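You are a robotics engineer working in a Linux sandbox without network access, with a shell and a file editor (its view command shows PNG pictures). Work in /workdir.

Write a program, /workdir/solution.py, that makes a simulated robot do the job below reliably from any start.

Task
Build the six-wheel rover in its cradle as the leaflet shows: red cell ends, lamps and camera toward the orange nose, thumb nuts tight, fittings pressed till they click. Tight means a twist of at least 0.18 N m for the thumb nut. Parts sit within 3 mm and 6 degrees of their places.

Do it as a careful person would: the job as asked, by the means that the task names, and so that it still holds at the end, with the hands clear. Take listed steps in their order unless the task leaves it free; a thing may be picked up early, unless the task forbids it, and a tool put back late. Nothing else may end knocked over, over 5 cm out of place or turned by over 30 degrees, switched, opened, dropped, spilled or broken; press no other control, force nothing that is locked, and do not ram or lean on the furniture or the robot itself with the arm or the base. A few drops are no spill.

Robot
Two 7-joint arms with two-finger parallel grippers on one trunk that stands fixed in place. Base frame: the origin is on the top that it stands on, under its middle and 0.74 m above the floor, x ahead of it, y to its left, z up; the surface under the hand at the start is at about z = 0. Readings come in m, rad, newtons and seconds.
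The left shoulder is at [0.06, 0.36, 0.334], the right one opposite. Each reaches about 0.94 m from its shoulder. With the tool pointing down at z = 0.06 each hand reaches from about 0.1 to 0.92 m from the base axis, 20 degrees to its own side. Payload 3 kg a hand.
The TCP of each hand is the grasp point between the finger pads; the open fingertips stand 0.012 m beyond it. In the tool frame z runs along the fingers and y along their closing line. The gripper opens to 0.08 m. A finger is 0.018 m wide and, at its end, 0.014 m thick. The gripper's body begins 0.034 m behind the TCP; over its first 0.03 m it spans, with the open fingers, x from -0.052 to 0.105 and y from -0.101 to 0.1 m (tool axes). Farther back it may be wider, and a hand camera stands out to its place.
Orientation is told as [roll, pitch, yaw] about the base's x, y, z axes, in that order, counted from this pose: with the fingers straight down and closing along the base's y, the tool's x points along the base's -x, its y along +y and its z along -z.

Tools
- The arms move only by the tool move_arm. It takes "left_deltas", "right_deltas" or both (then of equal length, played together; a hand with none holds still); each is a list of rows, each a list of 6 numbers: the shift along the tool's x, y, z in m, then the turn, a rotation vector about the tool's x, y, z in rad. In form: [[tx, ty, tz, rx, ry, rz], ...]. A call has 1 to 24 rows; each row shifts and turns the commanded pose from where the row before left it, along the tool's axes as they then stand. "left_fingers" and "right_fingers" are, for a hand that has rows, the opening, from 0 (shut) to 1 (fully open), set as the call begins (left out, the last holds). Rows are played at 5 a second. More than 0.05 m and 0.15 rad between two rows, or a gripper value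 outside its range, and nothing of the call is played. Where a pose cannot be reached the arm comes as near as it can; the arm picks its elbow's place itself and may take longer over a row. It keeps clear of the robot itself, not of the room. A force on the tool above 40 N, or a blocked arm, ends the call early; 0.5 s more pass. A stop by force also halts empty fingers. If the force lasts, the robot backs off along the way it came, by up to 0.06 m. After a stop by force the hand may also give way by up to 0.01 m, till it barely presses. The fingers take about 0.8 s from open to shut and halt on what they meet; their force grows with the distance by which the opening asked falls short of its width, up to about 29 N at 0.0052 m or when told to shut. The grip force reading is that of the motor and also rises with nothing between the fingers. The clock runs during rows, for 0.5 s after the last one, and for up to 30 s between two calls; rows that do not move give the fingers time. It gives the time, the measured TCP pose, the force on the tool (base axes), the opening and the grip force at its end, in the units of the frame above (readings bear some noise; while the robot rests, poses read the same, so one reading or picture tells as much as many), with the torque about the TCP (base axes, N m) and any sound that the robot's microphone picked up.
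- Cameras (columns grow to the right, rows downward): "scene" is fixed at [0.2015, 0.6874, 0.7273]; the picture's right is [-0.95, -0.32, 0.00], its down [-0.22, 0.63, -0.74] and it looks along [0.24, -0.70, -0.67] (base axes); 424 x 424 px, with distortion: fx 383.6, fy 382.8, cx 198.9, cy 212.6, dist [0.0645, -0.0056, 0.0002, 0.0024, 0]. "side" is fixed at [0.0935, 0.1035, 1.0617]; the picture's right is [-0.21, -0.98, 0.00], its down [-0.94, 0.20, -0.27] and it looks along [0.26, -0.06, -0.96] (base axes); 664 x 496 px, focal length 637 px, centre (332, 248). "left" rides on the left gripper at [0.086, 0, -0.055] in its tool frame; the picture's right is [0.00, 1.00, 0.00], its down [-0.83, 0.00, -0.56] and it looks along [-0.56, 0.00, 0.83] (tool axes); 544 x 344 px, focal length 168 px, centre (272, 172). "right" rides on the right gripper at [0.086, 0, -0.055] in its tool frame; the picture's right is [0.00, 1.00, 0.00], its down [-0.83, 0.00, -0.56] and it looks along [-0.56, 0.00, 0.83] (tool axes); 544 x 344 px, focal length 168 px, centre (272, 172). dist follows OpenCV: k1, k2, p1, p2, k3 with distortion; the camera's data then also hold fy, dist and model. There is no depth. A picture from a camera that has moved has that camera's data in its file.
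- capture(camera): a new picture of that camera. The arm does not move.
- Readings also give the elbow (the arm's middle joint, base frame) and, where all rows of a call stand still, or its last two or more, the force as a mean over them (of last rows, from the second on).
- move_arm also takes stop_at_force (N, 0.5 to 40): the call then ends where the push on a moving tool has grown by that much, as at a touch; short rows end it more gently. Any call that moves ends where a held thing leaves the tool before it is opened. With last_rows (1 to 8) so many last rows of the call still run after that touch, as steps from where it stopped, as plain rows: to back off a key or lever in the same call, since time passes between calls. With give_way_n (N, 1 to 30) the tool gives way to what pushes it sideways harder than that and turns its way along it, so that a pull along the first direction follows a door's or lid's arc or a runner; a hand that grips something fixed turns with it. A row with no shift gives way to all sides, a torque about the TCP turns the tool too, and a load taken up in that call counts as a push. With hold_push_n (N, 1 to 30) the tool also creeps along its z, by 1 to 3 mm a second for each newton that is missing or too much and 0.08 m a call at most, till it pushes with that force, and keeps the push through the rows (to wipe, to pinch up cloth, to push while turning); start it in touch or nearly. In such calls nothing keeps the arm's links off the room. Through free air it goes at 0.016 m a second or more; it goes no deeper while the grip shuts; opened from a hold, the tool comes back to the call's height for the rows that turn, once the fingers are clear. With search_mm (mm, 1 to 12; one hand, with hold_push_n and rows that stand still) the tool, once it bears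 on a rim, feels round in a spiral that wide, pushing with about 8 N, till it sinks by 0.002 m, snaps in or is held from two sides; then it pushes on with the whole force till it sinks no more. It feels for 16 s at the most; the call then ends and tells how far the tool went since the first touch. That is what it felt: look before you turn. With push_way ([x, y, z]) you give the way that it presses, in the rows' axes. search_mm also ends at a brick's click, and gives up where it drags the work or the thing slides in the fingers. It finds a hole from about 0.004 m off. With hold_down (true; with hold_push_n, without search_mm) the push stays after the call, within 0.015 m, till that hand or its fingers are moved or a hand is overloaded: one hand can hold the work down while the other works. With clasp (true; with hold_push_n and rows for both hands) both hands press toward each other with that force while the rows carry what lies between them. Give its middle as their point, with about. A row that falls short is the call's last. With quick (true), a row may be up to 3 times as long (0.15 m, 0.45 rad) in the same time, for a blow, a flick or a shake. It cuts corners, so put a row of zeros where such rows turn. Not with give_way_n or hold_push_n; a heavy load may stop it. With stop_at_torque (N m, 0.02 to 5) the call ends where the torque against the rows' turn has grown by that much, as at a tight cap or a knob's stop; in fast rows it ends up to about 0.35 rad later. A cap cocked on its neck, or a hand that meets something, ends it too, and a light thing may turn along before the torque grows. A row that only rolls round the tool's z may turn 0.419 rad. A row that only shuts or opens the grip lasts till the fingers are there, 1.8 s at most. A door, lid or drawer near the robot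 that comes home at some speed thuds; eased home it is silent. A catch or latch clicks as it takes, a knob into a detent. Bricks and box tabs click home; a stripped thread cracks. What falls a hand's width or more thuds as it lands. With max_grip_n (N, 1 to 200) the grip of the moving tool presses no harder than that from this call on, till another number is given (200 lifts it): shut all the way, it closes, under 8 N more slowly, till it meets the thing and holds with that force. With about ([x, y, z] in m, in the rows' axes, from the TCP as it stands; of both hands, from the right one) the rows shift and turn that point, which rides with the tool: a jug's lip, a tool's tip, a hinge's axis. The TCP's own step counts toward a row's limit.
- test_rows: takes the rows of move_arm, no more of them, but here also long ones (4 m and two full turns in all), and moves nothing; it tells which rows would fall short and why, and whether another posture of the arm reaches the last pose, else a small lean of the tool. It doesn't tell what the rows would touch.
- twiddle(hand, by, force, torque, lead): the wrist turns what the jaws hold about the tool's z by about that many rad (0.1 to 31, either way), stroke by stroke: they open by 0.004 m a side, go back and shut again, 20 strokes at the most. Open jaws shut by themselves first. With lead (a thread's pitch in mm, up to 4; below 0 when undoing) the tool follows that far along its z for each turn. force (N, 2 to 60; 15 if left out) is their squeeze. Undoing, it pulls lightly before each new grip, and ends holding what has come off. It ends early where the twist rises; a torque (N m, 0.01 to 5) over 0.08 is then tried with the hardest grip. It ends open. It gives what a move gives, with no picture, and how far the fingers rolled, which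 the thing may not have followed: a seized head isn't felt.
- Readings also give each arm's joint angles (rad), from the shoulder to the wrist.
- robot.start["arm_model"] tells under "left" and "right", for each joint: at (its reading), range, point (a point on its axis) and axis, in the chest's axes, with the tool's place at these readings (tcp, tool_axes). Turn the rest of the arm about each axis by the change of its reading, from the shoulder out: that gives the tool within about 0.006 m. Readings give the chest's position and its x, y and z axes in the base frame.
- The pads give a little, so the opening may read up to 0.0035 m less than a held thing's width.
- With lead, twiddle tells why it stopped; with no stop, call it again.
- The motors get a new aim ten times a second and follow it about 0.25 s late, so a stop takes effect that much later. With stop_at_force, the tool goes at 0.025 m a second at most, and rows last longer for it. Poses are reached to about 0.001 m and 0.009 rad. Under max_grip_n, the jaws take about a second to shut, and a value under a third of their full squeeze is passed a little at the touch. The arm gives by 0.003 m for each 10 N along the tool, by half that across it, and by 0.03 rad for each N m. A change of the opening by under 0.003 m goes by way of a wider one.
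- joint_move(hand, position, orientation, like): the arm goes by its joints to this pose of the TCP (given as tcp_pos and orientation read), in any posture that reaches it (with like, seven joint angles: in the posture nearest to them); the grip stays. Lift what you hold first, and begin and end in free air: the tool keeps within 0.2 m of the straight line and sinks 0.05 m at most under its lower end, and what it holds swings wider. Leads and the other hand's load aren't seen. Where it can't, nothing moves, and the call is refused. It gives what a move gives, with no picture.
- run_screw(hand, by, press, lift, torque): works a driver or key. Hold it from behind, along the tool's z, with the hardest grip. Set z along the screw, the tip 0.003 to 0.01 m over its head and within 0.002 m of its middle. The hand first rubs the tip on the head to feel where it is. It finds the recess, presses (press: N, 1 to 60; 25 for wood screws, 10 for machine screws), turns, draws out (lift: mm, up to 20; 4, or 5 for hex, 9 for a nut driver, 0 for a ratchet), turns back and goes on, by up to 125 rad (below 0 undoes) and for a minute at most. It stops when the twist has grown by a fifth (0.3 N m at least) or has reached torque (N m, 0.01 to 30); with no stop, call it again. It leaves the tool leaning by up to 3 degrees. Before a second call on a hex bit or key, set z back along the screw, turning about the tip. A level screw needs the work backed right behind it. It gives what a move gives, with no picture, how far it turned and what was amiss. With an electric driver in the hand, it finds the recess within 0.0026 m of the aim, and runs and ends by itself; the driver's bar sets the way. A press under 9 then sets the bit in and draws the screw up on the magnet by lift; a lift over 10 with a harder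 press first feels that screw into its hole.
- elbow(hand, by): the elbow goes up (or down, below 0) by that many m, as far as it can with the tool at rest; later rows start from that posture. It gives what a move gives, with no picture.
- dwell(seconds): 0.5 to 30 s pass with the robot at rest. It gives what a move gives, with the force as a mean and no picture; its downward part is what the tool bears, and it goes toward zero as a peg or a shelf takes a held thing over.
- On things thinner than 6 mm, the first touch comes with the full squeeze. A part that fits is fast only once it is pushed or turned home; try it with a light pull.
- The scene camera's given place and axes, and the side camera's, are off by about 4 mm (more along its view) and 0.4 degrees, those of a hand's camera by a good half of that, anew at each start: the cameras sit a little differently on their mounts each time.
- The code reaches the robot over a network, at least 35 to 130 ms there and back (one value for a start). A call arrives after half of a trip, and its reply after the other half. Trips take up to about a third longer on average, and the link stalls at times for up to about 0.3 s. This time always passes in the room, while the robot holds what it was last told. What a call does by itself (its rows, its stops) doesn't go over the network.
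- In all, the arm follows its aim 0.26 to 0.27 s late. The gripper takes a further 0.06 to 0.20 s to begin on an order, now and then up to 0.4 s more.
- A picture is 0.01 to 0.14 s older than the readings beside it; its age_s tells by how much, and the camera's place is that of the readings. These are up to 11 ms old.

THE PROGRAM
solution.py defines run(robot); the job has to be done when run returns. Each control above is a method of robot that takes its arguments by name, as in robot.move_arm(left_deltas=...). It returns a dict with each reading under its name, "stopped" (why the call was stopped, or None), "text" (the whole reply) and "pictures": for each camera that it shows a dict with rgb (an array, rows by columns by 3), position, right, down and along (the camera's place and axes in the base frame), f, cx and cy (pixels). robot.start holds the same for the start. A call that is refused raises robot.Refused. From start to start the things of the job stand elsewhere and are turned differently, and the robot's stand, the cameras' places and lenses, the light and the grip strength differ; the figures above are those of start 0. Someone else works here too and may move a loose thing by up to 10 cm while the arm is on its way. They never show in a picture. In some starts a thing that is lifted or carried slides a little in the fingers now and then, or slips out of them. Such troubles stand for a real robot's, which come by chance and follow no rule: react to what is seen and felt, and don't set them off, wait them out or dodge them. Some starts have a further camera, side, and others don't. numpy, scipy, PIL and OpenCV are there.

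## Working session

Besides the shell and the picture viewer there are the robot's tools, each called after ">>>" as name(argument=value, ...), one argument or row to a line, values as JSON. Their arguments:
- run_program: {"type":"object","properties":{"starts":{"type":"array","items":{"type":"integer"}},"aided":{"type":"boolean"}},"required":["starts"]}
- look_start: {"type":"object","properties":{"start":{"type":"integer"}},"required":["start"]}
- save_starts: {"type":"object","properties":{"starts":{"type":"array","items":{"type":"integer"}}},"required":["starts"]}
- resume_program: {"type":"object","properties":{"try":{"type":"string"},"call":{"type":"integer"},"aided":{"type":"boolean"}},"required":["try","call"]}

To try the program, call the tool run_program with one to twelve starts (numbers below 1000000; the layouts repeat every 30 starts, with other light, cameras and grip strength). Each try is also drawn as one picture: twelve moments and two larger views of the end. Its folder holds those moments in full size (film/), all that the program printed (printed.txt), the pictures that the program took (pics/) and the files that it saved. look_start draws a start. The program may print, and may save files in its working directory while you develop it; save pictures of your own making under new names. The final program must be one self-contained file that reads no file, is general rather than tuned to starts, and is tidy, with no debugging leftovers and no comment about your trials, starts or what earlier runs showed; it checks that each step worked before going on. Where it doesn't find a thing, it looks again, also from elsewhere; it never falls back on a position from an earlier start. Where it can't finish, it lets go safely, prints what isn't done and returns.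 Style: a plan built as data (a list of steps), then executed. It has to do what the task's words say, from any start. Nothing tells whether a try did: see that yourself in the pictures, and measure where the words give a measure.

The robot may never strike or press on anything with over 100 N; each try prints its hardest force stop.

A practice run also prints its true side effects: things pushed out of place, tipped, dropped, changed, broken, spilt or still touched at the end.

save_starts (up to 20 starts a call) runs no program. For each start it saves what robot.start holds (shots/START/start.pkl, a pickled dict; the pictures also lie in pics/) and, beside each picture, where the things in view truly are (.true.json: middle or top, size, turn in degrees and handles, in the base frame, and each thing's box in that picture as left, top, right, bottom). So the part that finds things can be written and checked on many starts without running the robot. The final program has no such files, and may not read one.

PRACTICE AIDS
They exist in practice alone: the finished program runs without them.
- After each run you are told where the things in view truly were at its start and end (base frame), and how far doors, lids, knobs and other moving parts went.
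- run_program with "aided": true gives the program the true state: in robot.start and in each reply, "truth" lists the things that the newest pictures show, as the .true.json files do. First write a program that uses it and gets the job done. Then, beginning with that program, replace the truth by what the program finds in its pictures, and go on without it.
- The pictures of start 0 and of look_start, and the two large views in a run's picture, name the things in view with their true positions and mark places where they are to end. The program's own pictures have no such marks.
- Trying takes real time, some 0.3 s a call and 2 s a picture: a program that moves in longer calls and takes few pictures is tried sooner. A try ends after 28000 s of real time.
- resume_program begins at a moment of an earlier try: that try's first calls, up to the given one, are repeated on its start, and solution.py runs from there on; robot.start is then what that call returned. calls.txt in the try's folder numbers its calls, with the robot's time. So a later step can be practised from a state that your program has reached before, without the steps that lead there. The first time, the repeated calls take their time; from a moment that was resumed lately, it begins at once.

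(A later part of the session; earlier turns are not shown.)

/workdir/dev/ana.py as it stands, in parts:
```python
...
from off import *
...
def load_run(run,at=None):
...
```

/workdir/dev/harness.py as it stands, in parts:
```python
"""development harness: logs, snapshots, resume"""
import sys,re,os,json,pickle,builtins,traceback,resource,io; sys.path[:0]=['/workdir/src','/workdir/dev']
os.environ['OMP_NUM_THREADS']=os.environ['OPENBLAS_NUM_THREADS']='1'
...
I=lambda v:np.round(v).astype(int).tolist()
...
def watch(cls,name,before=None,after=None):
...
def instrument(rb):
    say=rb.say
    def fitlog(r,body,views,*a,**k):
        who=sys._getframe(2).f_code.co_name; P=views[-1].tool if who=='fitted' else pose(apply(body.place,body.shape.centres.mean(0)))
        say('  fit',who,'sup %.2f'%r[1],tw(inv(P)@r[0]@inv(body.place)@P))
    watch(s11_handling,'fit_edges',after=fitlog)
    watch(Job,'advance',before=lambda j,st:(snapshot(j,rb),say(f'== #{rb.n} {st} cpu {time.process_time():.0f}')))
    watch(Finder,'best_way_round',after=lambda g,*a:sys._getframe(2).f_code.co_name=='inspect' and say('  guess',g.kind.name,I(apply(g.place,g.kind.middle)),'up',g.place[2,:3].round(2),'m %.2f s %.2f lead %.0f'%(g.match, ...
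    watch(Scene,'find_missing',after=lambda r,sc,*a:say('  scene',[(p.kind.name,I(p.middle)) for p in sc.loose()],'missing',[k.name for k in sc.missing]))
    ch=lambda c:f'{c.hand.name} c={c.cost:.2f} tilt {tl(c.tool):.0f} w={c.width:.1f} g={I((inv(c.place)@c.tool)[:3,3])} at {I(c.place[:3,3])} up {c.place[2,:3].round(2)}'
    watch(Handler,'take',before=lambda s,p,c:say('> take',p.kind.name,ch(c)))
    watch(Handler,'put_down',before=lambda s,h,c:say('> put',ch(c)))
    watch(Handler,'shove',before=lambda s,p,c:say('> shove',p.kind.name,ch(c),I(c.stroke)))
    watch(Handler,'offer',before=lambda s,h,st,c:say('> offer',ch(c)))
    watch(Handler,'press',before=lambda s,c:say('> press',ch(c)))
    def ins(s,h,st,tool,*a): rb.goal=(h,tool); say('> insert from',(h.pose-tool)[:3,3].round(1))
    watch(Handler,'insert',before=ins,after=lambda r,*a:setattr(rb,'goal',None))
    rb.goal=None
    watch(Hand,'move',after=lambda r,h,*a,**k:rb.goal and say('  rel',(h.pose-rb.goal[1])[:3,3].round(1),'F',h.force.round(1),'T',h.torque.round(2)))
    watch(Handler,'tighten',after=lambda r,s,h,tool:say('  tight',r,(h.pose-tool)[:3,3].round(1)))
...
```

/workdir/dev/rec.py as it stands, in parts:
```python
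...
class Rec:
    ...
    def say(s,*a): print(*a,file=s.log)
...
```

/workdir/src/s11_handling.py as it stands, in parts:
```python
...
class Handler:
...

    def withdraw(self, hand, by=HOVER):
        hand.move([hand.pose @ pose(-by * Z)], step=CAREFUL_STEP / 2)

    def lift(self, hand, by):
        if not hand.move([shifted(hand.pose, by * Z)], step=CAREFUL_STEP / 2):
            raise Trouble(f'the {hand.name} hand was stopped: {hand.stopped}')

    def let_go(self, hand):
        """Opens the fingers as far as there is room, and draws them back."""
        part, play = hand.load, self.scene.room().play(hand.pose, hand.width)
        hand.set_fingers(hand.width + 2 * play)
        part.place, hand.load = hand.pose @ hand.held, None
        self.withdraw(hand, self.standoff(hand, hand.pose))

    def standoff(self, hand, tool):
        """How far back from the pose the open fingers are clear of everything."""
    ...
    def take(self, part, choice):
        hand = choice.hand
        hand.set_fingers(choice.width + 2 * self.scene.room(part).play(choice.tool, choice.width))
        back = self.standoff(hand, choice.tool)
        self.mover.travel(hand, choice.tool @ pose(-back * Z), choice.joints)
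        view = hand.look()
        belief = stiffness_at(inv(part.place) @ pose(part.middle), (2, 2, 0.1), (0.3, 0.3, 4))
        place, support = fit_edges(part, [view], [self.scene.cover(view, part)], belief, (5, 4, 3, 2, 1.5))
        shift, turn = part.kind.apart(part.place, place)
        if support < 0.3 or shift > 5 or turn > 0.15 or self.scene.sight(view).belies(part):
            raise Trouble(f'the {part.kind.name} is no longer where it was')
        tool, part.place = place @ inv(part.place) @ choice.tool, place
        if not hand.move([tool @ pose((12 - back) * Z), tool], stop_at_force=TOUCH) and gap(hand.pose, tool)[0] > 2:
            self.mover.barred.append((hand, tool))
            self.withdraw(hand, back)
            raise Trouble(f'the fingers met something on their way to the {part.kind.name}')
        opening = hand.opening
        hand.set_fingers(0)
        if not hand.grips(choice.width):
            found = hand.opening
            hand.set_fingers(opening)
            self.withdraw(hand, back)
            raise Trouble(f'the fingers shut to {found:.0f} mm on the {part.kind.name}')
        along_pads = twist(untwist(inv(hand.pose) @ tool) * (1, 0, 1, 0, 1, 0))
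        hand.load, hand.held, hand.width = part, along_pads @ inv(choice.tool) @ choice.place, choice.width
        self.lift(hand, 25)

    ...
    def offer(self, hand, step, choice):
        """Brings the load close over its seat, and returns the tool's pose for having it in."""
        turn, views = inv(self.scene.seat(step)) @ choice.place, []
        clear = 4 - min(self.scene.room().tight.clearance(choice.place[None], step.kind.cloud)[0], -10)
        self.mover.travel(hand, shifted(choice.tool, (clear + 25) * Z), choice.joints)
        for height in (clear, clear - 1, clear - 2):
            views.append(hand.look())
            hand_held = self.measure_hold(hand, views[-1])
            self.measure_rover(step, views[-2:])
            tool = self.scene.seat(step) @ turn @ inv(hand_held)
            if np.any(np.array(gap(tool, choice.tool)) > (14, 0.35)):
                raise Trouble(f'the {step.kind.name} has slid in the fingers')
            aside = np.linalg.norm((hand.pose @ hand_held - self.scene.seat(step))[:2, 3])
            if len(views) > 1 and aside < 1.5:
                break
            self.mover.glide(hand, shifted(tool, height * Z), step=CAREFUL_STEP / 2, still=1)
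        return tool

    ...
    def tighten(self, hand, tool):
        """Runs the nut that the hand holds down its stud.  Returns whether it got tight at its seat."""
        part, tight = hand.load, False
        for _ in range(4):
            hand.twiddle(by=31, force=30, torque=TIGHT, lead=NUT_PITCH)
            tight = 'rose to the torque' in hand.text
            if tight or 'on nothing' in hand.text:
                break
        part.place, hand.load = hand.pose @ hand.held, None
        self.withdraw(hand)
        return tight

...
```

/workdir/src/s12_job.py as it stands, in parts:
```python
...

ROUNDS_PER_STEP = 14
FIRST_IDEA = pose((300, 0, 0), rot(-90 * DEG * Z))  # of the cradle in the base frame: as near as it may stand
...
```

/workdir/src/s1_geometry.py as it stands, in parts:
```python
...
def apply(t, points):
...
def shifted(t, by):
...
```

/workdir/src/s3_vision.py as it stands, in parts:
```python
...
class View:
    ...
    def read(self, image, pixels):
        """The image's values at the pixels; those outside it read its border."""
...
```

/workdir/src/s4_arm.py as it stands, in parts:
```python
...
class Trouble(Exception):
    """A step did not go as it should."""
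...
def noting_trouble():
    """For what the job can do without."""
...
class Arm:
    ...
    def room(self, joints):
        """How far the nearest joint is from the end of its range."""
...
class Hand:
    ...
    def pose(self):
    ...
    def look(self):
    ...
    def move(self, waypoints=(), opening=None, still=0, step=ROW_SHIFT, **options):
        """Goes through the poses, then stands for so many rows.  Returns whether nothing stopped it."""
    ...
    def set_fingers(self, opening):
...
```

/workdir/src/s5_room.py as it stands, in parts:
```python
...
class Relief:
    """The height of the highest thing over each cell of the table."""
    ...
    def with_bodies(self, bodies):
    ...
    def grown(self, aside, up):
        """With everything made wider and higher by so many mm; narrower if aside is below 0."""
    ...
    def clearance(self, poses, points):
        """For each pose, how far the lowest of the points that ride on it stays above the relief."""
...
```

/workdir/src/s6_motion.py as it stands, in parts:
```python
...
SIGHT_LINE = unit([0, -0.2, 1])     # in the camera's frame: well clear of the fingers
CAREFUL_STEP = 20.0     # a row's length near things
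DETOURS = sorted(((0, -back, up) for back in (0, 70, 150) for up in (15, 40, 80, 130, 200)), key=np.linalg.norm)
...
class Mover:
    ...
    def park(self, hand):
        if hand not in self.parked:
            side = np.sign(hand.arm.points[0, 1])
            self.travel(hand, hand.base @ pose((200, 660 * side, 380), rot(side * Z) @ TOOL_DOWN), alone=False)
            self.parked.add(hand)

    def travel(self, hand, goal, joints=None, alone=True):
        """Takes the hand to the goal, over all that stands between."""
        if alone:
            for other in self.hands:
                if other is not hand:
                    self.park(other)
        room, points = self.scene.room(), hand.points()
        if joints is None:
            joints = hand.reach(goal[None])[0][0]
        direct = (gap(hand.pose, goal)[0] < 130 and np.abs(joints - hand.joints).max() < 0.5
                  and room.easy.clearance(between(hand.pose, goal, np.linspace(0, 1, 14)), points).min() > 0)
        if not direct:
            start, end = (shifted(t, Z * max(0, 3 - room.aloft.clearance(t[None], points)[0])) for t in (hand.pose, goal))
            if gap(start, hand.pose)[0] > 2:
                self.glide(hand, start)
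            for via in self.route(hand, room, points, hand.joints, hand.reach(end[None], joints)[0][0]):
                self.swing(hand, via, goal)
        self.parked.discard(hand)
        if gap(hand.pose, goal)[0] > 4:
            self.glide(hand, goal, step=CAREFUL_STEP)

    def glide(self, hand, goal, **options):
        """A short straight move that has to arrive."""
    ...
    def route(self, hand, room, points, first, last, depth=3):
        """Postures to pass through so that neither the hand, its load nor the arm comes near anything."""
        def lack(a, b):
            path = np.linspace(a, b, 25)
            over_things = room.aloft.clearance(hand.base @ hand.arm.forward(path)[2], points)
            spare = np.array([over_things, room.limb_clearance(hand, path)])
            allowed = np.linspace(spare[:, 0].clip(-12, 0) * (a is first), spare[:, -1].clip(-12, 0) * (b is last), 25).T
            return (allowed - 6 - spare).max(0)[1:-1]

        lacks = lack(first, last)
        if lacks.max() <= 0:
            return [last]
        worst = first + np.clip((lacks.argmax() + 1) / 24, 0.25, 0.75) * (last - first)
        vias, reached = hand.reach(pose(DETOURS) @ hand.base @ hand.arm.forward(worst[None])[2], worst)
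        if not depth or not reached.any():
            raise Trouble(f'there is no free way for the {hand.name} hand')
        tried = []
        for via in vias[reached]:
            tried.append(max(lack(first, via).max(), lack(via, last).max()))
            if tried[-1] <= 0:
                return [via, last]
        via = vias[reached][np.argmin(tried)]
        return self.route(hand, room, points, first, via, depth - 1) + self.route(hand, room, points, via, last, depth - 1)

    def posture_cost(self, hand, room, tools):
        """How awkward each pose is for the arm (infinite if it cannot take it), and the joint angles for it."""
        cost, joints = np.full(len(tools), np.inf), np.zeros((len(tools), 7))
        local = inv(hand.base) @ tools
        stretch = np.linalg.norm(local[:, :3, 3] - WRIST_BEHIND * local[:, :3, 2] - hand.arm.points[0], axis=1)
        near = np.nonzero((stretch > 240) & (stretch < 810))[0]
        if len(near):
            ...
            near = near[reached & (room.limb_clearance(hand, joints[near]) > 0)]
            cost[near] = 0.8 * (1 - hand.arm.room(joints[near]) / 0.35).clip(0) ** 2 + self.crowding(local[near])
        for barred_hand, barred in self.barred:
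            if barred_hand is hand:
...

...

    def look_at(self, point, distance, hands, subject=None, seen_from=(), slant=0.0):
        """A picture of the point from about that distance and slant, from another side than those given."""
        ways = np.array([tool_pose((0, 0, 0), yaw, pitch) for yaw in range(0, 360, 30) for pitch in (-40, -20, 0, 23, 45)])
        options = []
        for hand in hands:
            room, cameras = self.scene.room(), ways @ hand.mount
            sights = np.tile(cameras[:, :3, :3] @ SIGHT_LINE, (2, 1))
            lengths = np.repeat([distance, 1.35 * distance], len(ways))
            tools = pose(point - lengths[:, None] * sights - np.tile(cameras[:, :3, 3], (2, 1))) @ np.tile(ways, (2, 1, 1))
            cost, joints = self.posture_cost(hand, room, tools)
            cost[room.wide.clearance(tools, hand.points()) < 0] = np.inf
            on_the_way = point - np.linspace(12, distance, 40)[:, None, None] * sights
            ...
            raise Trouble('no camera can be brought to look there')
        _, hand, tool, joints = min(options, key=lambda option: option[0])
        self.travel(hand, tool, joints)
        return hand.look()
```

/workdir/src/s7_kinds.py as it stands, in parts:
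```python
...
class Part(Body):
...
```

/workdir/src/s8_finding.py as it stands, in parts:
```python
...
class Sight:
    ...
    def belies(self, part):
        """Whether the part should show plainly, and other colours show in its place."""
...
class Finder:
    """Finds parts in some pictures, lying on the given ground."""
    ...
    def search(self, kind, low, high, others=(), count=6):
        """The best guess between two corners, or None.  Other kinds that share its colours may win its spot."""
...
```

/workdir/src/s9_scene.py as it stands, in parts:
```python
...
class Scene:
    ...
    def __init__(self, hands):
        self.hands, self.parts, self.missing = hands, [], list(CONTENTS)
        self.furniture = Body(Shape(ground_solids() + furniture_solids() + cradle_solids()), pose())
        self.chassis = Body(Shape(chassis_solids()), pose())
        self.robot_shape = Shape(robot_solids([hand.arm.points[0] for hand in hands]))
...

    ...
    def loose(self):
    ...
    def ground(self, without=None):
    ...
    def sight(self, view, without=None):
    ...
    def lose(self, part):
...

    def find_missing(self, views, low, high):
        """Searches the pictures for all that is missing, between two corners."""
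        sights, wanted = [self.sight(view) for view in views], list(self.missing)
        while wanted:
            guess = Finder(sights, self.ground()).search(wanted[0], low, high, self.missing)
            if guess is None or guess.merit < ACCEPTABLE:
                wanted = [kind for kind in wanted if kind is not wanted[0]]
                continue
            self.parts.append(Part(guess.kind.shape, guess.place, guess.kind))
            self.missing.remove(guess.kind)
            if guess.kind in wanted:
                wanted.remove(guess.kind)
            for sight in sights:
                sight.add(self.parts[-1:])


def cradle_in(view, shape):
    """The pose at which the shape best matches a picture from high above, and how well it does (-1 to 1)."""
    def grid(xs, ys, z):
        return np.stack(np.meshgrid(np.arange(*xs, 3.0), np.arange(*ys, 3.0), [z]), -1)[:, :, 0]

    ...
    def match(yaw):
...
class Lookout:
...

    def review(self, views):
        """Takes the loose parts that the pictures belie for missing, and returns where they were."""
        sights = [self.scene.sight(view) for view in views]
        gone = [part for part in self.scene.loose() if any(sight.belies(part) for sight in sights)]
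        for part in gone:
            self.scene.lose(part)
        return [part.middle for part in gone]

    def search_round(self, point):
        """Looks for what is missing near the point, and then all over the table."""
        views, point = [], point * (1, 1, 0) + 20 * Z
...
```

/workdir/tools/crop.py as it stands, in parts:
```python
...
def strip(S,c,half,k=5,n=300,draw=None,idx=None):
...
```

```bash
cd /workdir/src; cat > /workdir/dev/ed.py <<'E'
def sub(f,a,b,n=1):
    f='/workdir/src/'+[x for x in __import__('os').listdir('/workdir/src') if x.startswith(f+'_') and x.endswith('.py')][0]
    s=open(f).read(); assert s.count(a)==n,(f,a,s.count(a)); open(f,'w').write(s.replace(a,b))
def fn(f,name,new):
    """replaces a function or method"""
    import re
    f='/workdir/src/'+[x for x in __import__('os').listdir('/workdir/src') if x.startswith(f+'_') and x.endswith('.py')][0]
    s=open(f).read(); m=list(re.finditer(r'^( *)def '+name+r'\(',s,re.M)); assert len(m)==1,(name,len(m)); m=m[0]
    e=re.compile(r'\n\n+(?= {0,%d}\S)|\n*\Z'%len(m.group(1))).search(s,m.end())
    open(f,'w').write(s[:m.start()]+new.strip('\n')+s[e.start():] if new.strip() else s[:m.start()].rstrip('\n')+s[e.start():])
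E
cd ../dev; python3 - <<'E'
from ed import *
fn('s11','withdraw','''
    def withdraw(self, hand, part):
        """Draws the open fingers off the part."""
        hand.move(self.way_off(hand, part, hand.pose), stop_at_force=GUARD)
''')
fn('s11','standoff','''
    def way_off(self, hand, part, tool):
        """Two poses: back along the fingers till they are clear of the part, and from there straight up."""
        backs, points = np.array([22, 33, 45, 60, 75, 90]), hand.points()
        poses = tool @ pose(-np.outer(backs, Z))
        free = max(1, np.cumprod(self.scene.room(part).tight.clearance(poses, points) > -0.5).sum())
        clear = Relief().with_bodies([part]).grown(2, 2).clearance(poses[:free], points) > 0
        last = clear.argmax() if clear.any() else free - 1
        return [poses[last], shifted(poses[last], max(HOVER - backs[last], 1) * Z)]
''')
sub('s11','self.withdraw(hand, self.standoff(hand, hand.pose))','self.withdraw(hand, part)')
sub('s11','''        back = self.standoff(hand, choice.tool)
        self.mover.travel(hand, choice.tool @ pose(-back * Z), choice.joints)
''','''        back, hover = self.way_off(hand, part, choice.tool)
        self.mover.travel(hand, hover, choice.joints)
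''')
sub('s11','''        tool, part.place = place @ inv(part.place) @ choice.tool, place
        if not hand.move([tool @ pose((12 - back) * Z), tool], stop_at_force=TOUCH) and gap(hand.pose, tool)[0] > 2:
            self.mover.barred.append((hand, tool))
            self.withdraw(hand, back)
''','''        (back, tool), part.place = place @ inv(part.place) @ [back, choice.tool], place
        if not hand.move([back, tool], stop_at_force=TOUCH) and gap(hand.pose, tool)[0] > 2:
            self.mover.barred.append((hand, tool))
            hand.move([back, hover], stop_at_force=GUARD)
''')
sub('s11','''            hand.set_fingers(opening)
            self.withdraw(hand, back)''','''            hand.set_fingers(opening)
            hand.move([back, hover], stop_at_force=GUARD)''')
sub('s11','''        self.withdraw(hand)
        return tight''','''        self.withdraw(hand, part)
        return tight''')
sub('s11',"if not hand.move([shifted(hand.pose, by * Z)], step=CAREFUL_STEP / 2):","if not hand.move([shifted(hand.pose, by * Z)], stop_at_force=2 * GUARD):")
sub('s11',"step=CAREFUL_STEP / 2, still=1)","stop_at_force=GUARD)")
sub('s6','''            self.glide(hand, goal, step=CAREFUL_STEP)
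''','''            near = room.wide.clearance(goal[None], points)[0] < 0
            self.glide(hand, goal, **{'stop_at_force': GUARD} if near else {'step': CAREFUL_STEP})
''')
sub('s6',"CAREFUL_STEP = 20.0     # a row's length near things","CAREFUL_STEP, GUARD = 20.0, 8.0     # near things: a row's length, and the force that ends a move")
sub('s6','''            side = np.sign(hand.arm.points[0, 1])
            self.travel(hand, hand.base @ pose((200, 660 * side, 380), rot(side * Z) @ TOOL_DOWN), alone=False)
''','''            side = np.sign(hand.arm.points[0, 1])
            self.travel(hand, hand.base @ pose((200, 660 * side, 380), rot(side * Z) @ TOOL_DOWN), alone=False)
''')
fn('s6','crowding','''
    def crowding(self, hand, tools):
        """A cost for hand poses (base frame) that come close to the arms' feet, the pole between them or the
        shoulder of the arm that waits."""
        balls = apply(tools, np.array([[0, 0, 0], [0, 0, -70], [0, 70, -70], [0, -70, -70], [86, 0, -55], [0, 0, -140], [0, 0, -210.0]]))
        radii = np.array([20, 62, 45, 45, 30, 55, 62])
        columns = [(each.arm.points[0, :2], 100) for each in self.hands] + [(np.zeros(2), 65)]
        spares = [np.linalg.norm(balls[..., :2] - at, axis=2) - radii - r for at, r in columns]
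        waiting_shoulder = (hand.arm.points[0] + (62, 0, 0)) * (1, -0.91, 1)
        spares.append(np.linalg.norm(balls - waiting_shoulder, axis=2) - radii - 78)
        return 0.5 * (1 - np.min(spares, (0, 2)) / 20).clip(0) ** 2
''')
sub('s6','self.crowding(local[near])','self.crowding(hand, local[near])')
sub('s6','''    def look_at(self, point, distance, hands, subject=None, seen_from=(), slant=0.0):
        """A picture of the point from about that distance and slant, from another side than those given."""
''','''    def look_at(self, point, distance, hands, subject=None, seen_from=(), slant=0.0):
        """A picture of the point from about that distance and slant, from another side than those given."""
        for _ in range(3):
            hand, tool, joints = self.vantage(point, distance, hands, subject, seen_from, slant)
            with noting_trouble():
                self.travel(hand, tool, joints)
                return hand.look()
        raise Trouble('no camera gets to look there')

    def vantage(self, point, distance, hands, subject, seen_from, slant):
''')
sub('s6','''        _, hand, tool, joints = min(options, key=lambda option: option[0])
        self.travel(hand, tool, joints)
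        return hand.look()''','''        return min(options, key=lambda option: option[0])[1:]''')
sub('s6','''                raise Trouble(f'there is no free way''','''                raise Trouble(f'there is no free way''',0)
sub('s12','ROUNDS_PER_STEP = 14','ROUNDS_PER_STEP = 20')
E
python3 - <<'E'
from ana import *
job,view,pics,C=load_run('023',161); print(job.hands[0].arm.points[0])
E
cat > t30.py <<'E'
from ana import *
job,view,pics,C=load_run('023',161); sc=job.scene; k=BLUE_WHEEL; part=job.hands[0].load; job.hands[0].load=None; sc.parts.remove(part)
job2=load_run('023',345)[0]
V={n:view(n) for n in (164,166,168,170,172,175,178,180)}
S={n:sc.sight(v) for n,v in V.items()}; g=sc.ground()
true=None
for ns in ((164,166),(164,166,168),(170,172),(170,172,175),(170,172,175,178,180)):
  for seed in range(3):
    F=Finder([S[n] for n in ns],g); F.random=np.random.default_rng(seed); t=time.time()
    x=F.search(k,(0,-170),(300,170))
    print(ns,I(apply(x.place,k.middle)),x.place[2,:3].round(2),'m %.2f s %.2f clear %.1f'%(x.match,x.support,g.clearance(x.place[None],k.feet)[0]),'%.1fs'%(time.time()-t))
E
export OMP_NUM_THREADS=1; python3 t30.py
```

```text
[ 60.1 360.  333.9]
(164, 166) [166, 2, 47] [ 0.45 -0.7   0.56] m 1.00 s 0.60 clear 0.3 0.9s
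(164, 166) [166, 2, 47] [ 0.44 -0.7   0.56] m 1.00 s 0.59 clear 0.3 0.9s
(164, 166) [166, 2, 47] [ 0.46 -0.7   0.55] m 1.00 s 0.62 clear 0.2 0.8s
(164, 166, 168) [166, 2, 47] [ 0.45 -0.7   0.55] m 1.00 s 0.64 clear 0.8 1.1s
(164, 166, 168) [166, 3, 47] [ 0.45 -0.7   0.55] m 1.00 s 0.63 clear 0.6 1.0s
(164, 166, 168) [166, 2, 47] [ 0.45 -0.7   0.56] m 1.00 s 0.60 clear 0.5 1.0s
(170, 172) [166, 1, 47] [ 0.46 -0.69  0.56] m 1.00 s 0.66 clear 0.3 0.7s
(170, 172) [166, 1, 47] [ 0.45 -0.69  0.56] m 1.00 s 0.67 clear 0.5 0.7s
(170, 172) [163, 5, 50] [ 0.13 -0.88  0.46] m 1.00 s 0.32 clear -0.3 1.0s
(170, 172, 175) [166, 2, 49] [ 0.48 -0.67  0.56] m 1.00 s 0.62 clear 2.0 1.1s
(170, 172, 175) [166, 1, 47] [ 0.46 -0.69  0.56] m 1.00 s 0.54 clear 0.6 0.9s
(170, 172, 175) [166, 2, 49] [ 0.48 -0.67  0.56] m 1.00 s 0.62 clear 2.0 1.0s
(170, 172, 175, 178, 180) [166, 2, 49] [ 0.48 -0.68  0.56] m 1.00 s 0.74 clear 1.7 1.4s
(170, 172, 175, 178, 180) [166, 2, 49] [ 0.48 -0.68  0.56] m 1.00 s 0.71 clear 1.5 1.4s
(170, 172, 175, 178, 180) [166, 2, 49] [ 0.48 -0.68  0.56] m 1.00 s 0.72 clear 1.5 1.5s
```

```bash
cd /workdir/dev; grep -E 'scene|guess' ../runs/023_start11/log.txt | awk '{print substr($0,length($0)>170?length($0)-170:0)}' | sed -n '1p;7,20p'; python3 - <<'E'
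s=open('harness.py').read()
a=s.index("    watch(Scene,'find_missing'"); b=s.index("    ch=lambda")
s=s[:a]+'''    def pre(sc,*a): rb.had=list(sc.parts)
    watch(Scene,'find_missing',before=pre,after=lambda r,sc,*a:say('  scene +',[(p.kind.name,I(p.middle)) for p in sc.parts if p not in rb.had],'missing',[k.name for k in sc.missing]))
    watch(Scene,'lose',before=lambda sc,p:say('  lose',p.kind.name,I(p.middle),sys._getframe(2).f_code.co_name))
'''+s[b:]
open('harness.py','w').write(s)
E
```

```text
sh', [397, 203, 23]), ('lamp bar', [56, -99, 19]), ('mast', [180, 150, 55]), ('bumper', [-164, 68, 19]), ('canister', [209, 14, 27]), ('whip', [-222, 145, 49])] missing []
bar', [56, -99, 19]), ('mast', [180, 150, 55]), ('bumper', [-164, 68, 19]), ('whip', [-222, 145, 49]), ('blue wheel', [166, 1, 47]), ('canister', [183, 9, 78])] missing []
  guess blue wheel [166, -17, 72] up [ 0.99 -0.04 -0.16] m 0.56 s 0.34 lead 234
  guess blue wheel [164, -18, 79] up [ 0.87 -0.07 -0.49] m 0.41 s 0.30 lead 507
203, 23]), ('lamp bar', [56, -99, 19]), ('mast', [180, 150, 55]), ('bumper', [-164, 68, 19]), ('whip', [-222, 145, 49]), ('blue wheel', [166, 1, 47])] missing ['canister']
203, 23]), ('lamp bar', [56, -99, 19]), ('mast', [180, 150, 55]), ('bumper', [-164, 68, 19]), ('whip', [-222, 145, 49]), ('blue wheel', [166, 1, 47])] missing ['canister']
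203, 23]), ('lamp bar', [56, -99, 19]), ('mast', [180, 150, 55]), ('bumper', [-164, 68, 19]), ('whip', [-222, 145, 49]), ('blue wheel', [166, 1, 47])] missing ['canister']
ar', [56, -99, 19]), ('mast', [180, 150, 55]), ('bumper', [-164, 68, 19]), ('whip', [-222, 145, 49]), ('blue wheel', [166, 1, 47]), ('canister', [169, 13, 73])] missing []
203, 23]), ('lamp bar', [56, -99, 19]), ('mast', [180, 150, 55]), ('bumper', [-164, 68, 19]), ('whip', [-222, 145, 49]), ('blue wheel', [166, 1, 47])] missing ['canister']
203, 23]), ('lamp bar', [56, -99, 19]), ('mast', [180, 150, 55]), ('bumper', [-164, 68, 19]), ('whip', [-222, 145, 49]), ('blue wheel', [166, 1, 47])] missing ['canister']
203, 23]), ('lamp bar', [56, -99, 19]), ('mast', [180, 150, 55]), ('bumper', [-164, 68, 19]), ('whip', [-222, 145, 49]), ('blue wheel', [166, 1, 47])] missing ['canister']
203, 23]), ('lamp bar', [56, -99, 19]), ('mast', [180, 150, 55]), ('bumper', [-164, 68, 19]), ('whip', [-222, 145, 49]), ('blue wheel', [166, 1, 47])] missing ['canister']
ar', [56, -99, 19]), ('mast', [180, 150, 55]), ('bumper', [-164, 68, 19]), ('whip', [-222, 145, 49]), ('blue wheel', [166, 1, 47]), ('canister', [209, 15, 67])] missing []
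0, 150, 55]), ('bumper', [-164, 68, 19]), ('whip', [-222, 145, 49]), ('blue wheel', [166, 1, 47]), ('canister', [209, 15, 67]), ('solar panel', [318, 206, 15])] missing []
  guess blue wheel [164, 4, 48] up [-0.05 -0.96 -0.28] m 0.75 s 0.31 lead 89
```

```bash
cd /workdir/dev; python3 - <<'E'
from ed import *
sub('s9','''        self.hands, self.parts, self.missing = hands, [], list(CONTENTS)
''','''        self.hands, self.parts, self.missing = hands, [], list(CONTENTS)
        self.doubted = {}   # missing parts that something unknown may only have hidden, and the pictures that belied them
''')
fn('s9','find_missing','''
    def find_missing(self, views, low, high):
        """Searches the pictures for all that is missing, between two corners."""
        sights, wanted = [self.sight(view) for view in views], list(self.missing)
        while wanted:
            part = next((p for p, view in self.doubted.items() if p.kind is wanted[0] and not self.sight(view).belies(p)), None)
            if part is None:
                guess = Finder(sights, self.ground()).search(wanted[0], low, high, self.missing)
                if guess is None or guess.merit < ACCEPTABLE:
                    wanted = [kind for kind in wanted if kind is not wanted[0]]
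                    continue
                part = Part(guess.kind.shape, guess.place, guess.kind)
            self.parts.append(part)
            self.missing.remove(part.kind)
            self.doubted = {p: view for p, view in self.doubted.items() if p is not part and p.kind in self.missing}
            if part.kind in wanted:
                wanted.remove(part.kind)
            for sight in sights:
                sight.add([part])
''')
fn('s9','review','''
    def review(self, views):
        """Takes the loose parts that the pictures belie for missing, and returns where they were."""
        sights = [self.scene.sight(view) for view in views]
        gone = {part: sight.view for part in self.scene.loose() for sight in sights if sight.belies(part)}
        for part in gone:
            self.scene.lose(part)
        self.scene.doubted.update(gone)
        return [part.middle for part in gone]
''')
E
cat > sm.py <<'E'
"""sm.py RUN: one line of troubles per try"""
import sys,glob,re
for d in sorted(glob.glob(f'/workdir/runs/{sys.argv[1]}_*')):
    n=0; out=[]
    for l in open(d+'/log.txt'):
        m=re.match(r'#(\d+)',l); n=int(m.group(1)) if m else n
        if l.startswith('!!') and not l.startswith(('!! Done','!! Not done')): out.append(f'  #{n} '+re.sub(r'In step \d+, | at x = | mm|; the commanded.*|stopped \(\w+ hand\): |Going on without that: ',' ',l[3:].strip())[:130])
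        elif m and re.search(r'heard: (?!snap( \||$))',l): out.append(f'  #{n} '+l[l.index('heard'):].strip()[:40])
        elif l.startswith(('END','Traceback','> shove')): out.append(f'  #{n} '+l.strip()[:110])
    print(d.split('/')[-1]); print('\n'.join(out if len(out)<16 else out[:11]+['  ...']+out[-4:]))
E
```

```text
(no output)
```

>>> run_program(
  starts=[11,14],
)

```text
start 11: the program ran to its end; ended at 2185 s after 1088 calls; force stops 0; side effects: club tee on the floor; shirt tub was pushed out of place; club tee was pushed out of place; picture: runs/024_start11/film.png
truly, at the start (base frame, m): rover deck middle [0.482, 0.014, 0.036], turned -85.0 degrees; sample canister middle [0.364, -0.159, 0.027], turned -131.0 degrees; green cell middle [0.509, 0.178, 0.019], turned 23.0 degrees; green cell middle [0.588, 0.371, 0.009], turned 144.0 degrees; yellow wheel unit middle [0.313, 0.253, 0.039], turned -90.0 degrees; yellow wheel unit middle [0.258, 0.376, 0.039], turned -103.0 degrees; yellow wheel unit middle [0.233, 0.276, 0.039], turned 49.0 degrees; blue wheel unit middle [0.259, -0.296, 0.039], turned 148.0 degrees; blue wheel unit middle [0.259, -0.142, 0.039], turned -150.0 degrees; blue wheel unit middle [0.425, -0.3, 0.039], turned 107.0 degrees; headlamp bar middle [0.252, -0.004, 0.019], turned -115.0 degrees; rear bumper middle [0.418, 0.214, 0.018], turned -3.0 degrees; thumb nut middle [0.464, 0.372, 0.017], turned -13.0 degrees; thumb nut middle [0.351, 0.399, 0.017], turned -7.0 degrees; camera mast middle [0.5, -0.13, 0.055], turned -90.0 degrees; rover camera middle [0.445, -0.204, 0.021], turned -157.0 degrees
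truly, at the end (base frame, m): rover deck middle [0.44, 0.345, 0.036], turned -91.0 degrees; sample canister middle [0.31, 0.186, 0.027], turned -135.0 degrees; green cell middle [0.329, 0.437, 0.052], turned -84.0 degrees; green cell middle [0.338, 0.358, 0.053], turned -83.0 degrees; yellow wheel unit middle [0.297, 0.602, 0.039], turned -95.0 degrees; yellow wheel unit middle [0.243, 0.639, 0.033], turned 67.0 degrees; yellow wheel unit middle [0.147, 0.471, 0.023], turned 106.0 degrees; blue wheel unit middle [0.385, 0.078, 0.036], turned -33.0 degrees; blue wheel unit middle [0.389, 0.333, 0.055], turned -83.0 degrees; blue wheel unit middle [0.423, 0.496, 0.035], turned -27.0 degrees; headlamp bar middle [0.21, 0.346, 0.019], turned -120.0 degrees; rear bumper middle [0.396, 0.557, 0.018], turned -8.0 degrees; thumb nut middle [0.459, 0.703, 0.017], turned -19.0 degrees; thumb nut middle [0.35, 0.743, 0.017], turned -14.0 degrees; camera mast middle [0.443, 0.207, 0.055], turned -98.0 degrees; rover camera middle [0.381, 0.134, 0.021], turned -178.0 degrees
done 3 troubles 22 t=2185 cpu 767 mem 304 Giving up: step 3, blue wheel at x = -70 mm does not succeed.

start 14: the program ran to its end; ended at 875 s after 584 calls; force stops 0; side effects: none; picture: runs/024_start14/film.png
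truly, at the start (base frame, m): rover deck middle [0.495, 0.1, 0.036], turned -90.0 degrees; sample canister middle [0.427, -0.318, 0.017], turned 102.0 degrees; green cell middle [0.365, 0.419, 0.019], turned -52.0 degrees; green cell middle [0.38, 0.312, 0.019], turned -63.0 degrees; yellow wheel unit middle [0.273, 0.318, 0.039], turned -121.0 degrees; yellow wheel unit middle [0.243, 0.191, 0.039], turned 47.0 degrees; yellow wheel unit middle [0.282, 0.423, 0.036], turned -55.0 degrees; blue wheel unit middle [0.258, -0.102, 0.039], turned 2.0 degrees; blue wheel unit middle [0.179, 0.026, 0.026], turned -155.0 degrees; blue wheel unit middle [0.233, -0.182, 0.039], turned -36.0 degrees; headlamp bar middle [0.572, -0.27, 0.014], turned 107.0 degrees; rear bumper middle [0.416, 0.157, 0.018], turned -1.0 degrees; thumb nut middle [0.461, 0.424, 0.017], turned 58.0 degrees; thumb nut middle [0.424, 0.315, 0.017], turned 123.0 degrees; camera mast middle [0.5, -0.08, 0.055], turned -90.0 degrees; rover camera middle [0.566, -0.182, 0.011], turned 21.0 degrees
truly, at the end (base frame, m): rover deck middle [0.495, 0.1, 0.036], turned -90.0 degrees; sample canister middle [0.427, -0.318, 0.017], turned 102.0 degrees; green cell middle [0.35, 0.141, 0.049], turned -90.0 degrees; green cell middle [0.351, 0.061, 0.049], turned -90.0 degrees; yellow wheel unit middle [0.303, 0.101, 0.048], turned -90.0 degrees; yellow wheel unit middle [0.303, 0.031, 0.048], turned -90.0 degrees; yellow wheel unit middle [0.303, 0.171, 0.048], turned -90.0 degrees; blue wheel unit middle [0.398, 0.171, 0.048], turned -90.0 degrees; blue wheel unit middle [0.398, 0.101, 0.048], turned -90.0 degrees; blue wheel unit middle [0.398, 0.031, 0.048], turned -89.0 degrees; headlamp bar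 middle [0.572, -0.27, 0.014], turned 107.0 degrees; rear bumper middle [0.589, 0.411, 0.008], turned -90.0 degrees; thumb nut middle [0.461, 0.424, 0.017], turned 58.0 degrees; thumb nut middle [0.424, 0.315, 0.017], turned 123.0 degrees; camera mast middle [0.5, -0.08, 0.055], turned -90.0 degrees; rover camera middle [0.566, -0.182, 0.011], turned 21.0 degrees
done 8 troubles 28 t=875 cpu 78 mem 289 Giving up: step 5, bumper at x = -128 mm does not succeed.
```

```bash
cd /workdir/dev; python3 sm.py 024; python3 lg.py 024_start11 112 150 -v | cut -c1-170
```

```text
024_start11
  #135  blue wheel -70 : the left hand was stopped: stopped in row 1 (left hand): the held thing left the tool 
  #146  the left arm cannot get there: it found no way there; nothing moved
  #151  the left arm cannot get there: it found no way there; nothing moved
  #153 > shove blue wheel left c=16.88 tilt 0 w=0.0 g=[12, 138, 2] at [268, -64, 28] up [ 0.15 -0.02  0.99] [-67, 28,
  #157  blue wheel -70 : the left arm cannot get there: it found no way there; nothing moved.
  #160  the left arm cannot get there: it found no way there; nothing moved
  #166  the left arm cannot get there: it found no way there; nothing moved
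  #168 > shove blue wheel left c=16.92 tilt 0 w=0.0 g=[11, 138, 0] at [268, -63, 27] up [0.16 0.   0.99] [-67, 28, 0]
  #174  blue wheel -70 : the left arm cannot get there: it found no way there; nothing moved.
  #180 > shove blue wheel left c=17.08 tilt 40 w=0.0 g=[13, 151, 3] at [268, -64, 27] up [0.16 0.   0.99] [-67, 28, 0
  #193 > shove blue wheel left c=17.16 tilt 0 w=0.0 g=[-28, 137, 7] at [293, -141, 27] up [0.17 0.   0.99] [-67, -28,
  ...
  #1007  blue wheel -70 : things have been moved.
  #1086  blue wheel -70 : things have been moved.
  #1086 Giving up: step 3, blue wheel -70  does not succeed.
  #1088 END done 3 troubles 22 t=2185 cpu 767 mem 304 Giving up: step 3, blue wheel at x = -70 mm does not succeed.
024_start14
  #212  the right arm cannot get there: it found no way there; nothing moved
  #219  the right arm cannot get there: it found no way there; nothing moved
  #228  yellow wheel -70 : the right arm cannot get there: it found no way there; nothing moved.
  #240  yellow wheel -70 : the right arm cannot get there: it found no way there; nothing moved.
  #252  yellow wheel -70 : the right arm cannot get there: it found no way there; nothing moved.
  #265  yellow wheel -70 : the right arm cannot get there: it found no way there; nothing moved.
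  #272  the right arm cannot get there: it found no way there; nothing moved
  #330  bumper -128 : the fingers met something on their way to the bumper.
  #344  bumper -128 : the fingers met something on their way to the bumper.
  #356  bumper -128 : the fingers met something on their way to the bumper.
  #372  bumper -128 : the fingers met something on their way to the bumper.
  ...
  #569  bumper -128 : the fingers met something on their way to the bumper.
  #582  bumper -128 : the fingers met something on their way to the bumper.
  #582 Giving up: step 5, bumper -128  does not succeed.
  #584 END done 8 troubles 28 t=875 cpu 78 mem 289 Giving up: step 5, bumper at x = -128 mm does not succeed.
#112 left=1 stop_at_force=8.0 -> [410.4,-20.5,120] F [-0.4,1,-0.6] op 19.1
#113 pic 36 left
  fit fitted sup 0.80 [-0.4,0,0,0.2,-0.2,0]
  fit fitted sup 0.89 [-0.4,0,-0.5,0,0.2,0.4]
  fit measure_rover sup 0.65 [-0.8,1.4,0,0,0,-0.2]
#114 left=1 stop_at_force=8.0 -> [411.9,-20,95.3] F [0.3,-0.5,-0.3] op 19.1
#115 pic 37 left
  fit fitted sup 0.81 [-0.4,0,0,0.2,-0.2,-0.1]
  fit fitted sup 0.84 [-0.4,0,-0.4,0.1,0.1,0.1]
  fit measure_rover sup 0.65 [0.1,0,-0.1,0,0,0.1]
> insert from [ 0.7 -0.1 14.1]
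#116 left=2 stop_at_force=7.0 -> [412,-19.4,81.5] F [0.1,-0.2,-0.3] op 19.1 heard: snap | : force
  rel [0.1 0.  0.3] F [ 0.2  0.1 -0.3] T [ 0.03 04 02]
#117 left=1 f=0.45 -> [412.2,-19.5,81.6] F [0.5,0.4,-0.8] op 36.2
#118 left=2 stop_at_force=8.0 -> [411.9,-18.4,126.5] F [-0.7,0.5,-0.3] op 36.2
#119 pic 38 left
  fit is_seated sup 0.92 [0.3,0.1,0.9,0,-0.3,-0.8]
!! Done: step 3,blue wheel at x = 70 mm.
== #119 step 3,blue wheel at x = -70 mm cpu 40
#120 joint_move  -> [404.4,-311.5,137.4] F [-0.3,-0.3,-0.3] op 36.2
#121 pic 39 left
#122 joint_move  -> [416.4,-289.1,138.3] F [-0.9,-0.1,0.1] op 36.2
#123 pic 40 left
  guess blue wheel [354,79,38] up [0.16 0.   0.99] m 1.00 s 0.84 lead 772
> take blue wheel left c=0.59 tilt 9 w=18.0 g=[0,26,45] at [349,90,27] up [0.16 0.   0.99]
#124 left=1 f=0.45 -> [416.3,-289.1,138.3] F [-0.3,-0.1,0.1] op 36.2
#125 joint_move  -> [415,-317.8,116.8] F [-1,0.1,0.1] op 36.2
#126 pic 41 left
  fit take sup 0.78 [-0.4,0,0,0,0,0.4]
#127 left=2 stop_at_force=5.0 -> [415.1,-313.1,71.8] F [1,-0.8,-0.9] op 36.2
#128 left=1 f=0.0 -> [415.1,-313.1,71.7] F [0.4,-0.7,0] op 19.0
#129 left=1 stop_at_force=16.0 -> [414.8,-313,95.8] F [0.7,0,0.9] op 19.0
> offer left c=0.39 tilt 0 w=18.0 g=[0,26,45] at [-71,37,36] up [0. 0. 1.]
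#130 left=1 -> [415.3,-312.9,140.2] F [-0.1,0.1,-0.9] op 19.0
#131 joint_move  -> [488,-148.3,197.7] F [0.4,-0.3,-0.2] op 19.0
#132 joint_move  -> [413,119.6,140.7] F [0.7,-0.3,-1] op 18.8
#133 left=1 stop_at_force=8.0 -> [413.4,119.9,119.4] F [0.2,-0.7,-0.2] op 18.8
#134 pic 42 left
  fit fitted sup 0.68 [0.8,0.2,0.2,-1,0.6,0.2]
  fit fitted sup 0.82 [-0.7,-0.1,2.7,-0.3,0.7,0.4]
  fit measure_rover sup 0.61 [0,-0.8,0,0,0,0.1]
#135 left=1 stop_at_force=8.0 -> [413.1,119.4,101.3] F [0.3,-0.7,-0.1] op 0.0 : the held thing left the tool; the commanded pose is now the measured one
!! In step 3,blue wheel at x = -70 mm: the left hand was stopped: stopped in row 1 (left hand): the held thing left the tool; the commanded pose is now the measured one.
== #135 step 3,blue wheel at x = -70 mm cpu 41
  lose blue wheel [354,79,38] unload
#136 left=1 stop_at_force=16.0 -> [412.9,119.6,130.6] F [-0.4,-1.4,-0.4] op 0.0
#137 joint_move  -> [383.7,69.9,187] F [-0.1,0.1,0.2] op 0.0
#138 pic 43 left
#139 joint_move  -> [448.7,181.6,181] F [0.2,0.1,0.2] op 0.0
#140 pic 44 left
  scene + [('blue wheel',[-70,47,48])] missing []
#141 joint_move  -> [256.1,-238.3,120.9] F [-0.2,-0.4,0] op 0.0
#142 pic 45 left
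#143 joint_move REFUSED it found no way there; nothing moved
#144 joint_move  -> [302.2,-275.2,106.4] F [0.3,-0.7,0.2] op 0.0
#145 joint_move REFUSED it found no way there; nothing moved
#146 joint_move REFUSED it found no way there; nothing moved
!! Going on without that: the left arm cannot get there: it found no way there; nothing moved
#147 joint_move REFUSED it found no way there; nothing moved
#148 joint_move  -> [285.4,-279.2,118.7] F [0.1,0.3,0] op 0.0
#149 joint_move REFUSED it found no way there; nothing moved
#150 joint_move  -> [276.4,-283.7,127.1] F [0.2,0.6,0.5] op 0.0
```

```bash
cd /workdir; wc -l src/*.py dev/*.py; ls runs | tail -8
```

```text
   304 src/s10_planning.py
   205 src/s11_handling.py
   128 src/s12_job.py
   242 src/s1_geometry.py
   145 src/s2_models.py
   193 src/s3_vision.py
   175 src/s4_arm.py
   122 src/s5_room.py
   152 src/s6_motion.py
   207 src/s7_kinds.py
   244 src/s8_finding.py
   225 src/s9_scene.py
    16 dev/ana.py
    38 dev/ba.py
    35 dev/base.py
    17 dev/data.py
    28 dev/det.py
    10 dev/ed.py
    85 dev/exp.py
    32 dev/fit_chassis.py
    51 dev/fit_parts.py
    77 dev/harness.py
    42 dev/kin.py
    12 dev/lg.py
   111 dev/mfit.py
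    86 dev/off.py
    25 dev/pal.py
    56 dev/plan.py
    29 dev/rec.py
    13 dev/room.py
    11 dev/show.py
    10 dev/sm.py
    24 dev/survey.py
    16 dev/t10.py
    23 dev/t11.py
     5 dev/t12.py
     9 dev/t13.py
    19 dev/t14.py
    23 dev/t15.py
    14 dev/t16.py
    11 dev/t17.py
    11 dev/t18.py
    12 dev/t19.py
    15 dev/t2.py
     5 dev/t20.py
    11 dev/t21.py
    11 dev/t22.py
     5 dev/t23.py
    26 dev/t24.py
    17 dev/t25.py
    24 dev/t26.py
    10 dev/t27.py
     6 dev/t28.py
     6 dev/t29.py
    13 dev/t3.py
    11 dev/t30.py
    20 dev/t4.py
    17 dev/t5.py
    23 dev/t6.py
    19 dev/t7.py
     4 dev/t8.py
    29 dev/t9.py
  3565 total
022_start29
022_start4
022_start5
022_start7
022_start8
023_start11
024_start11
024_start14
```

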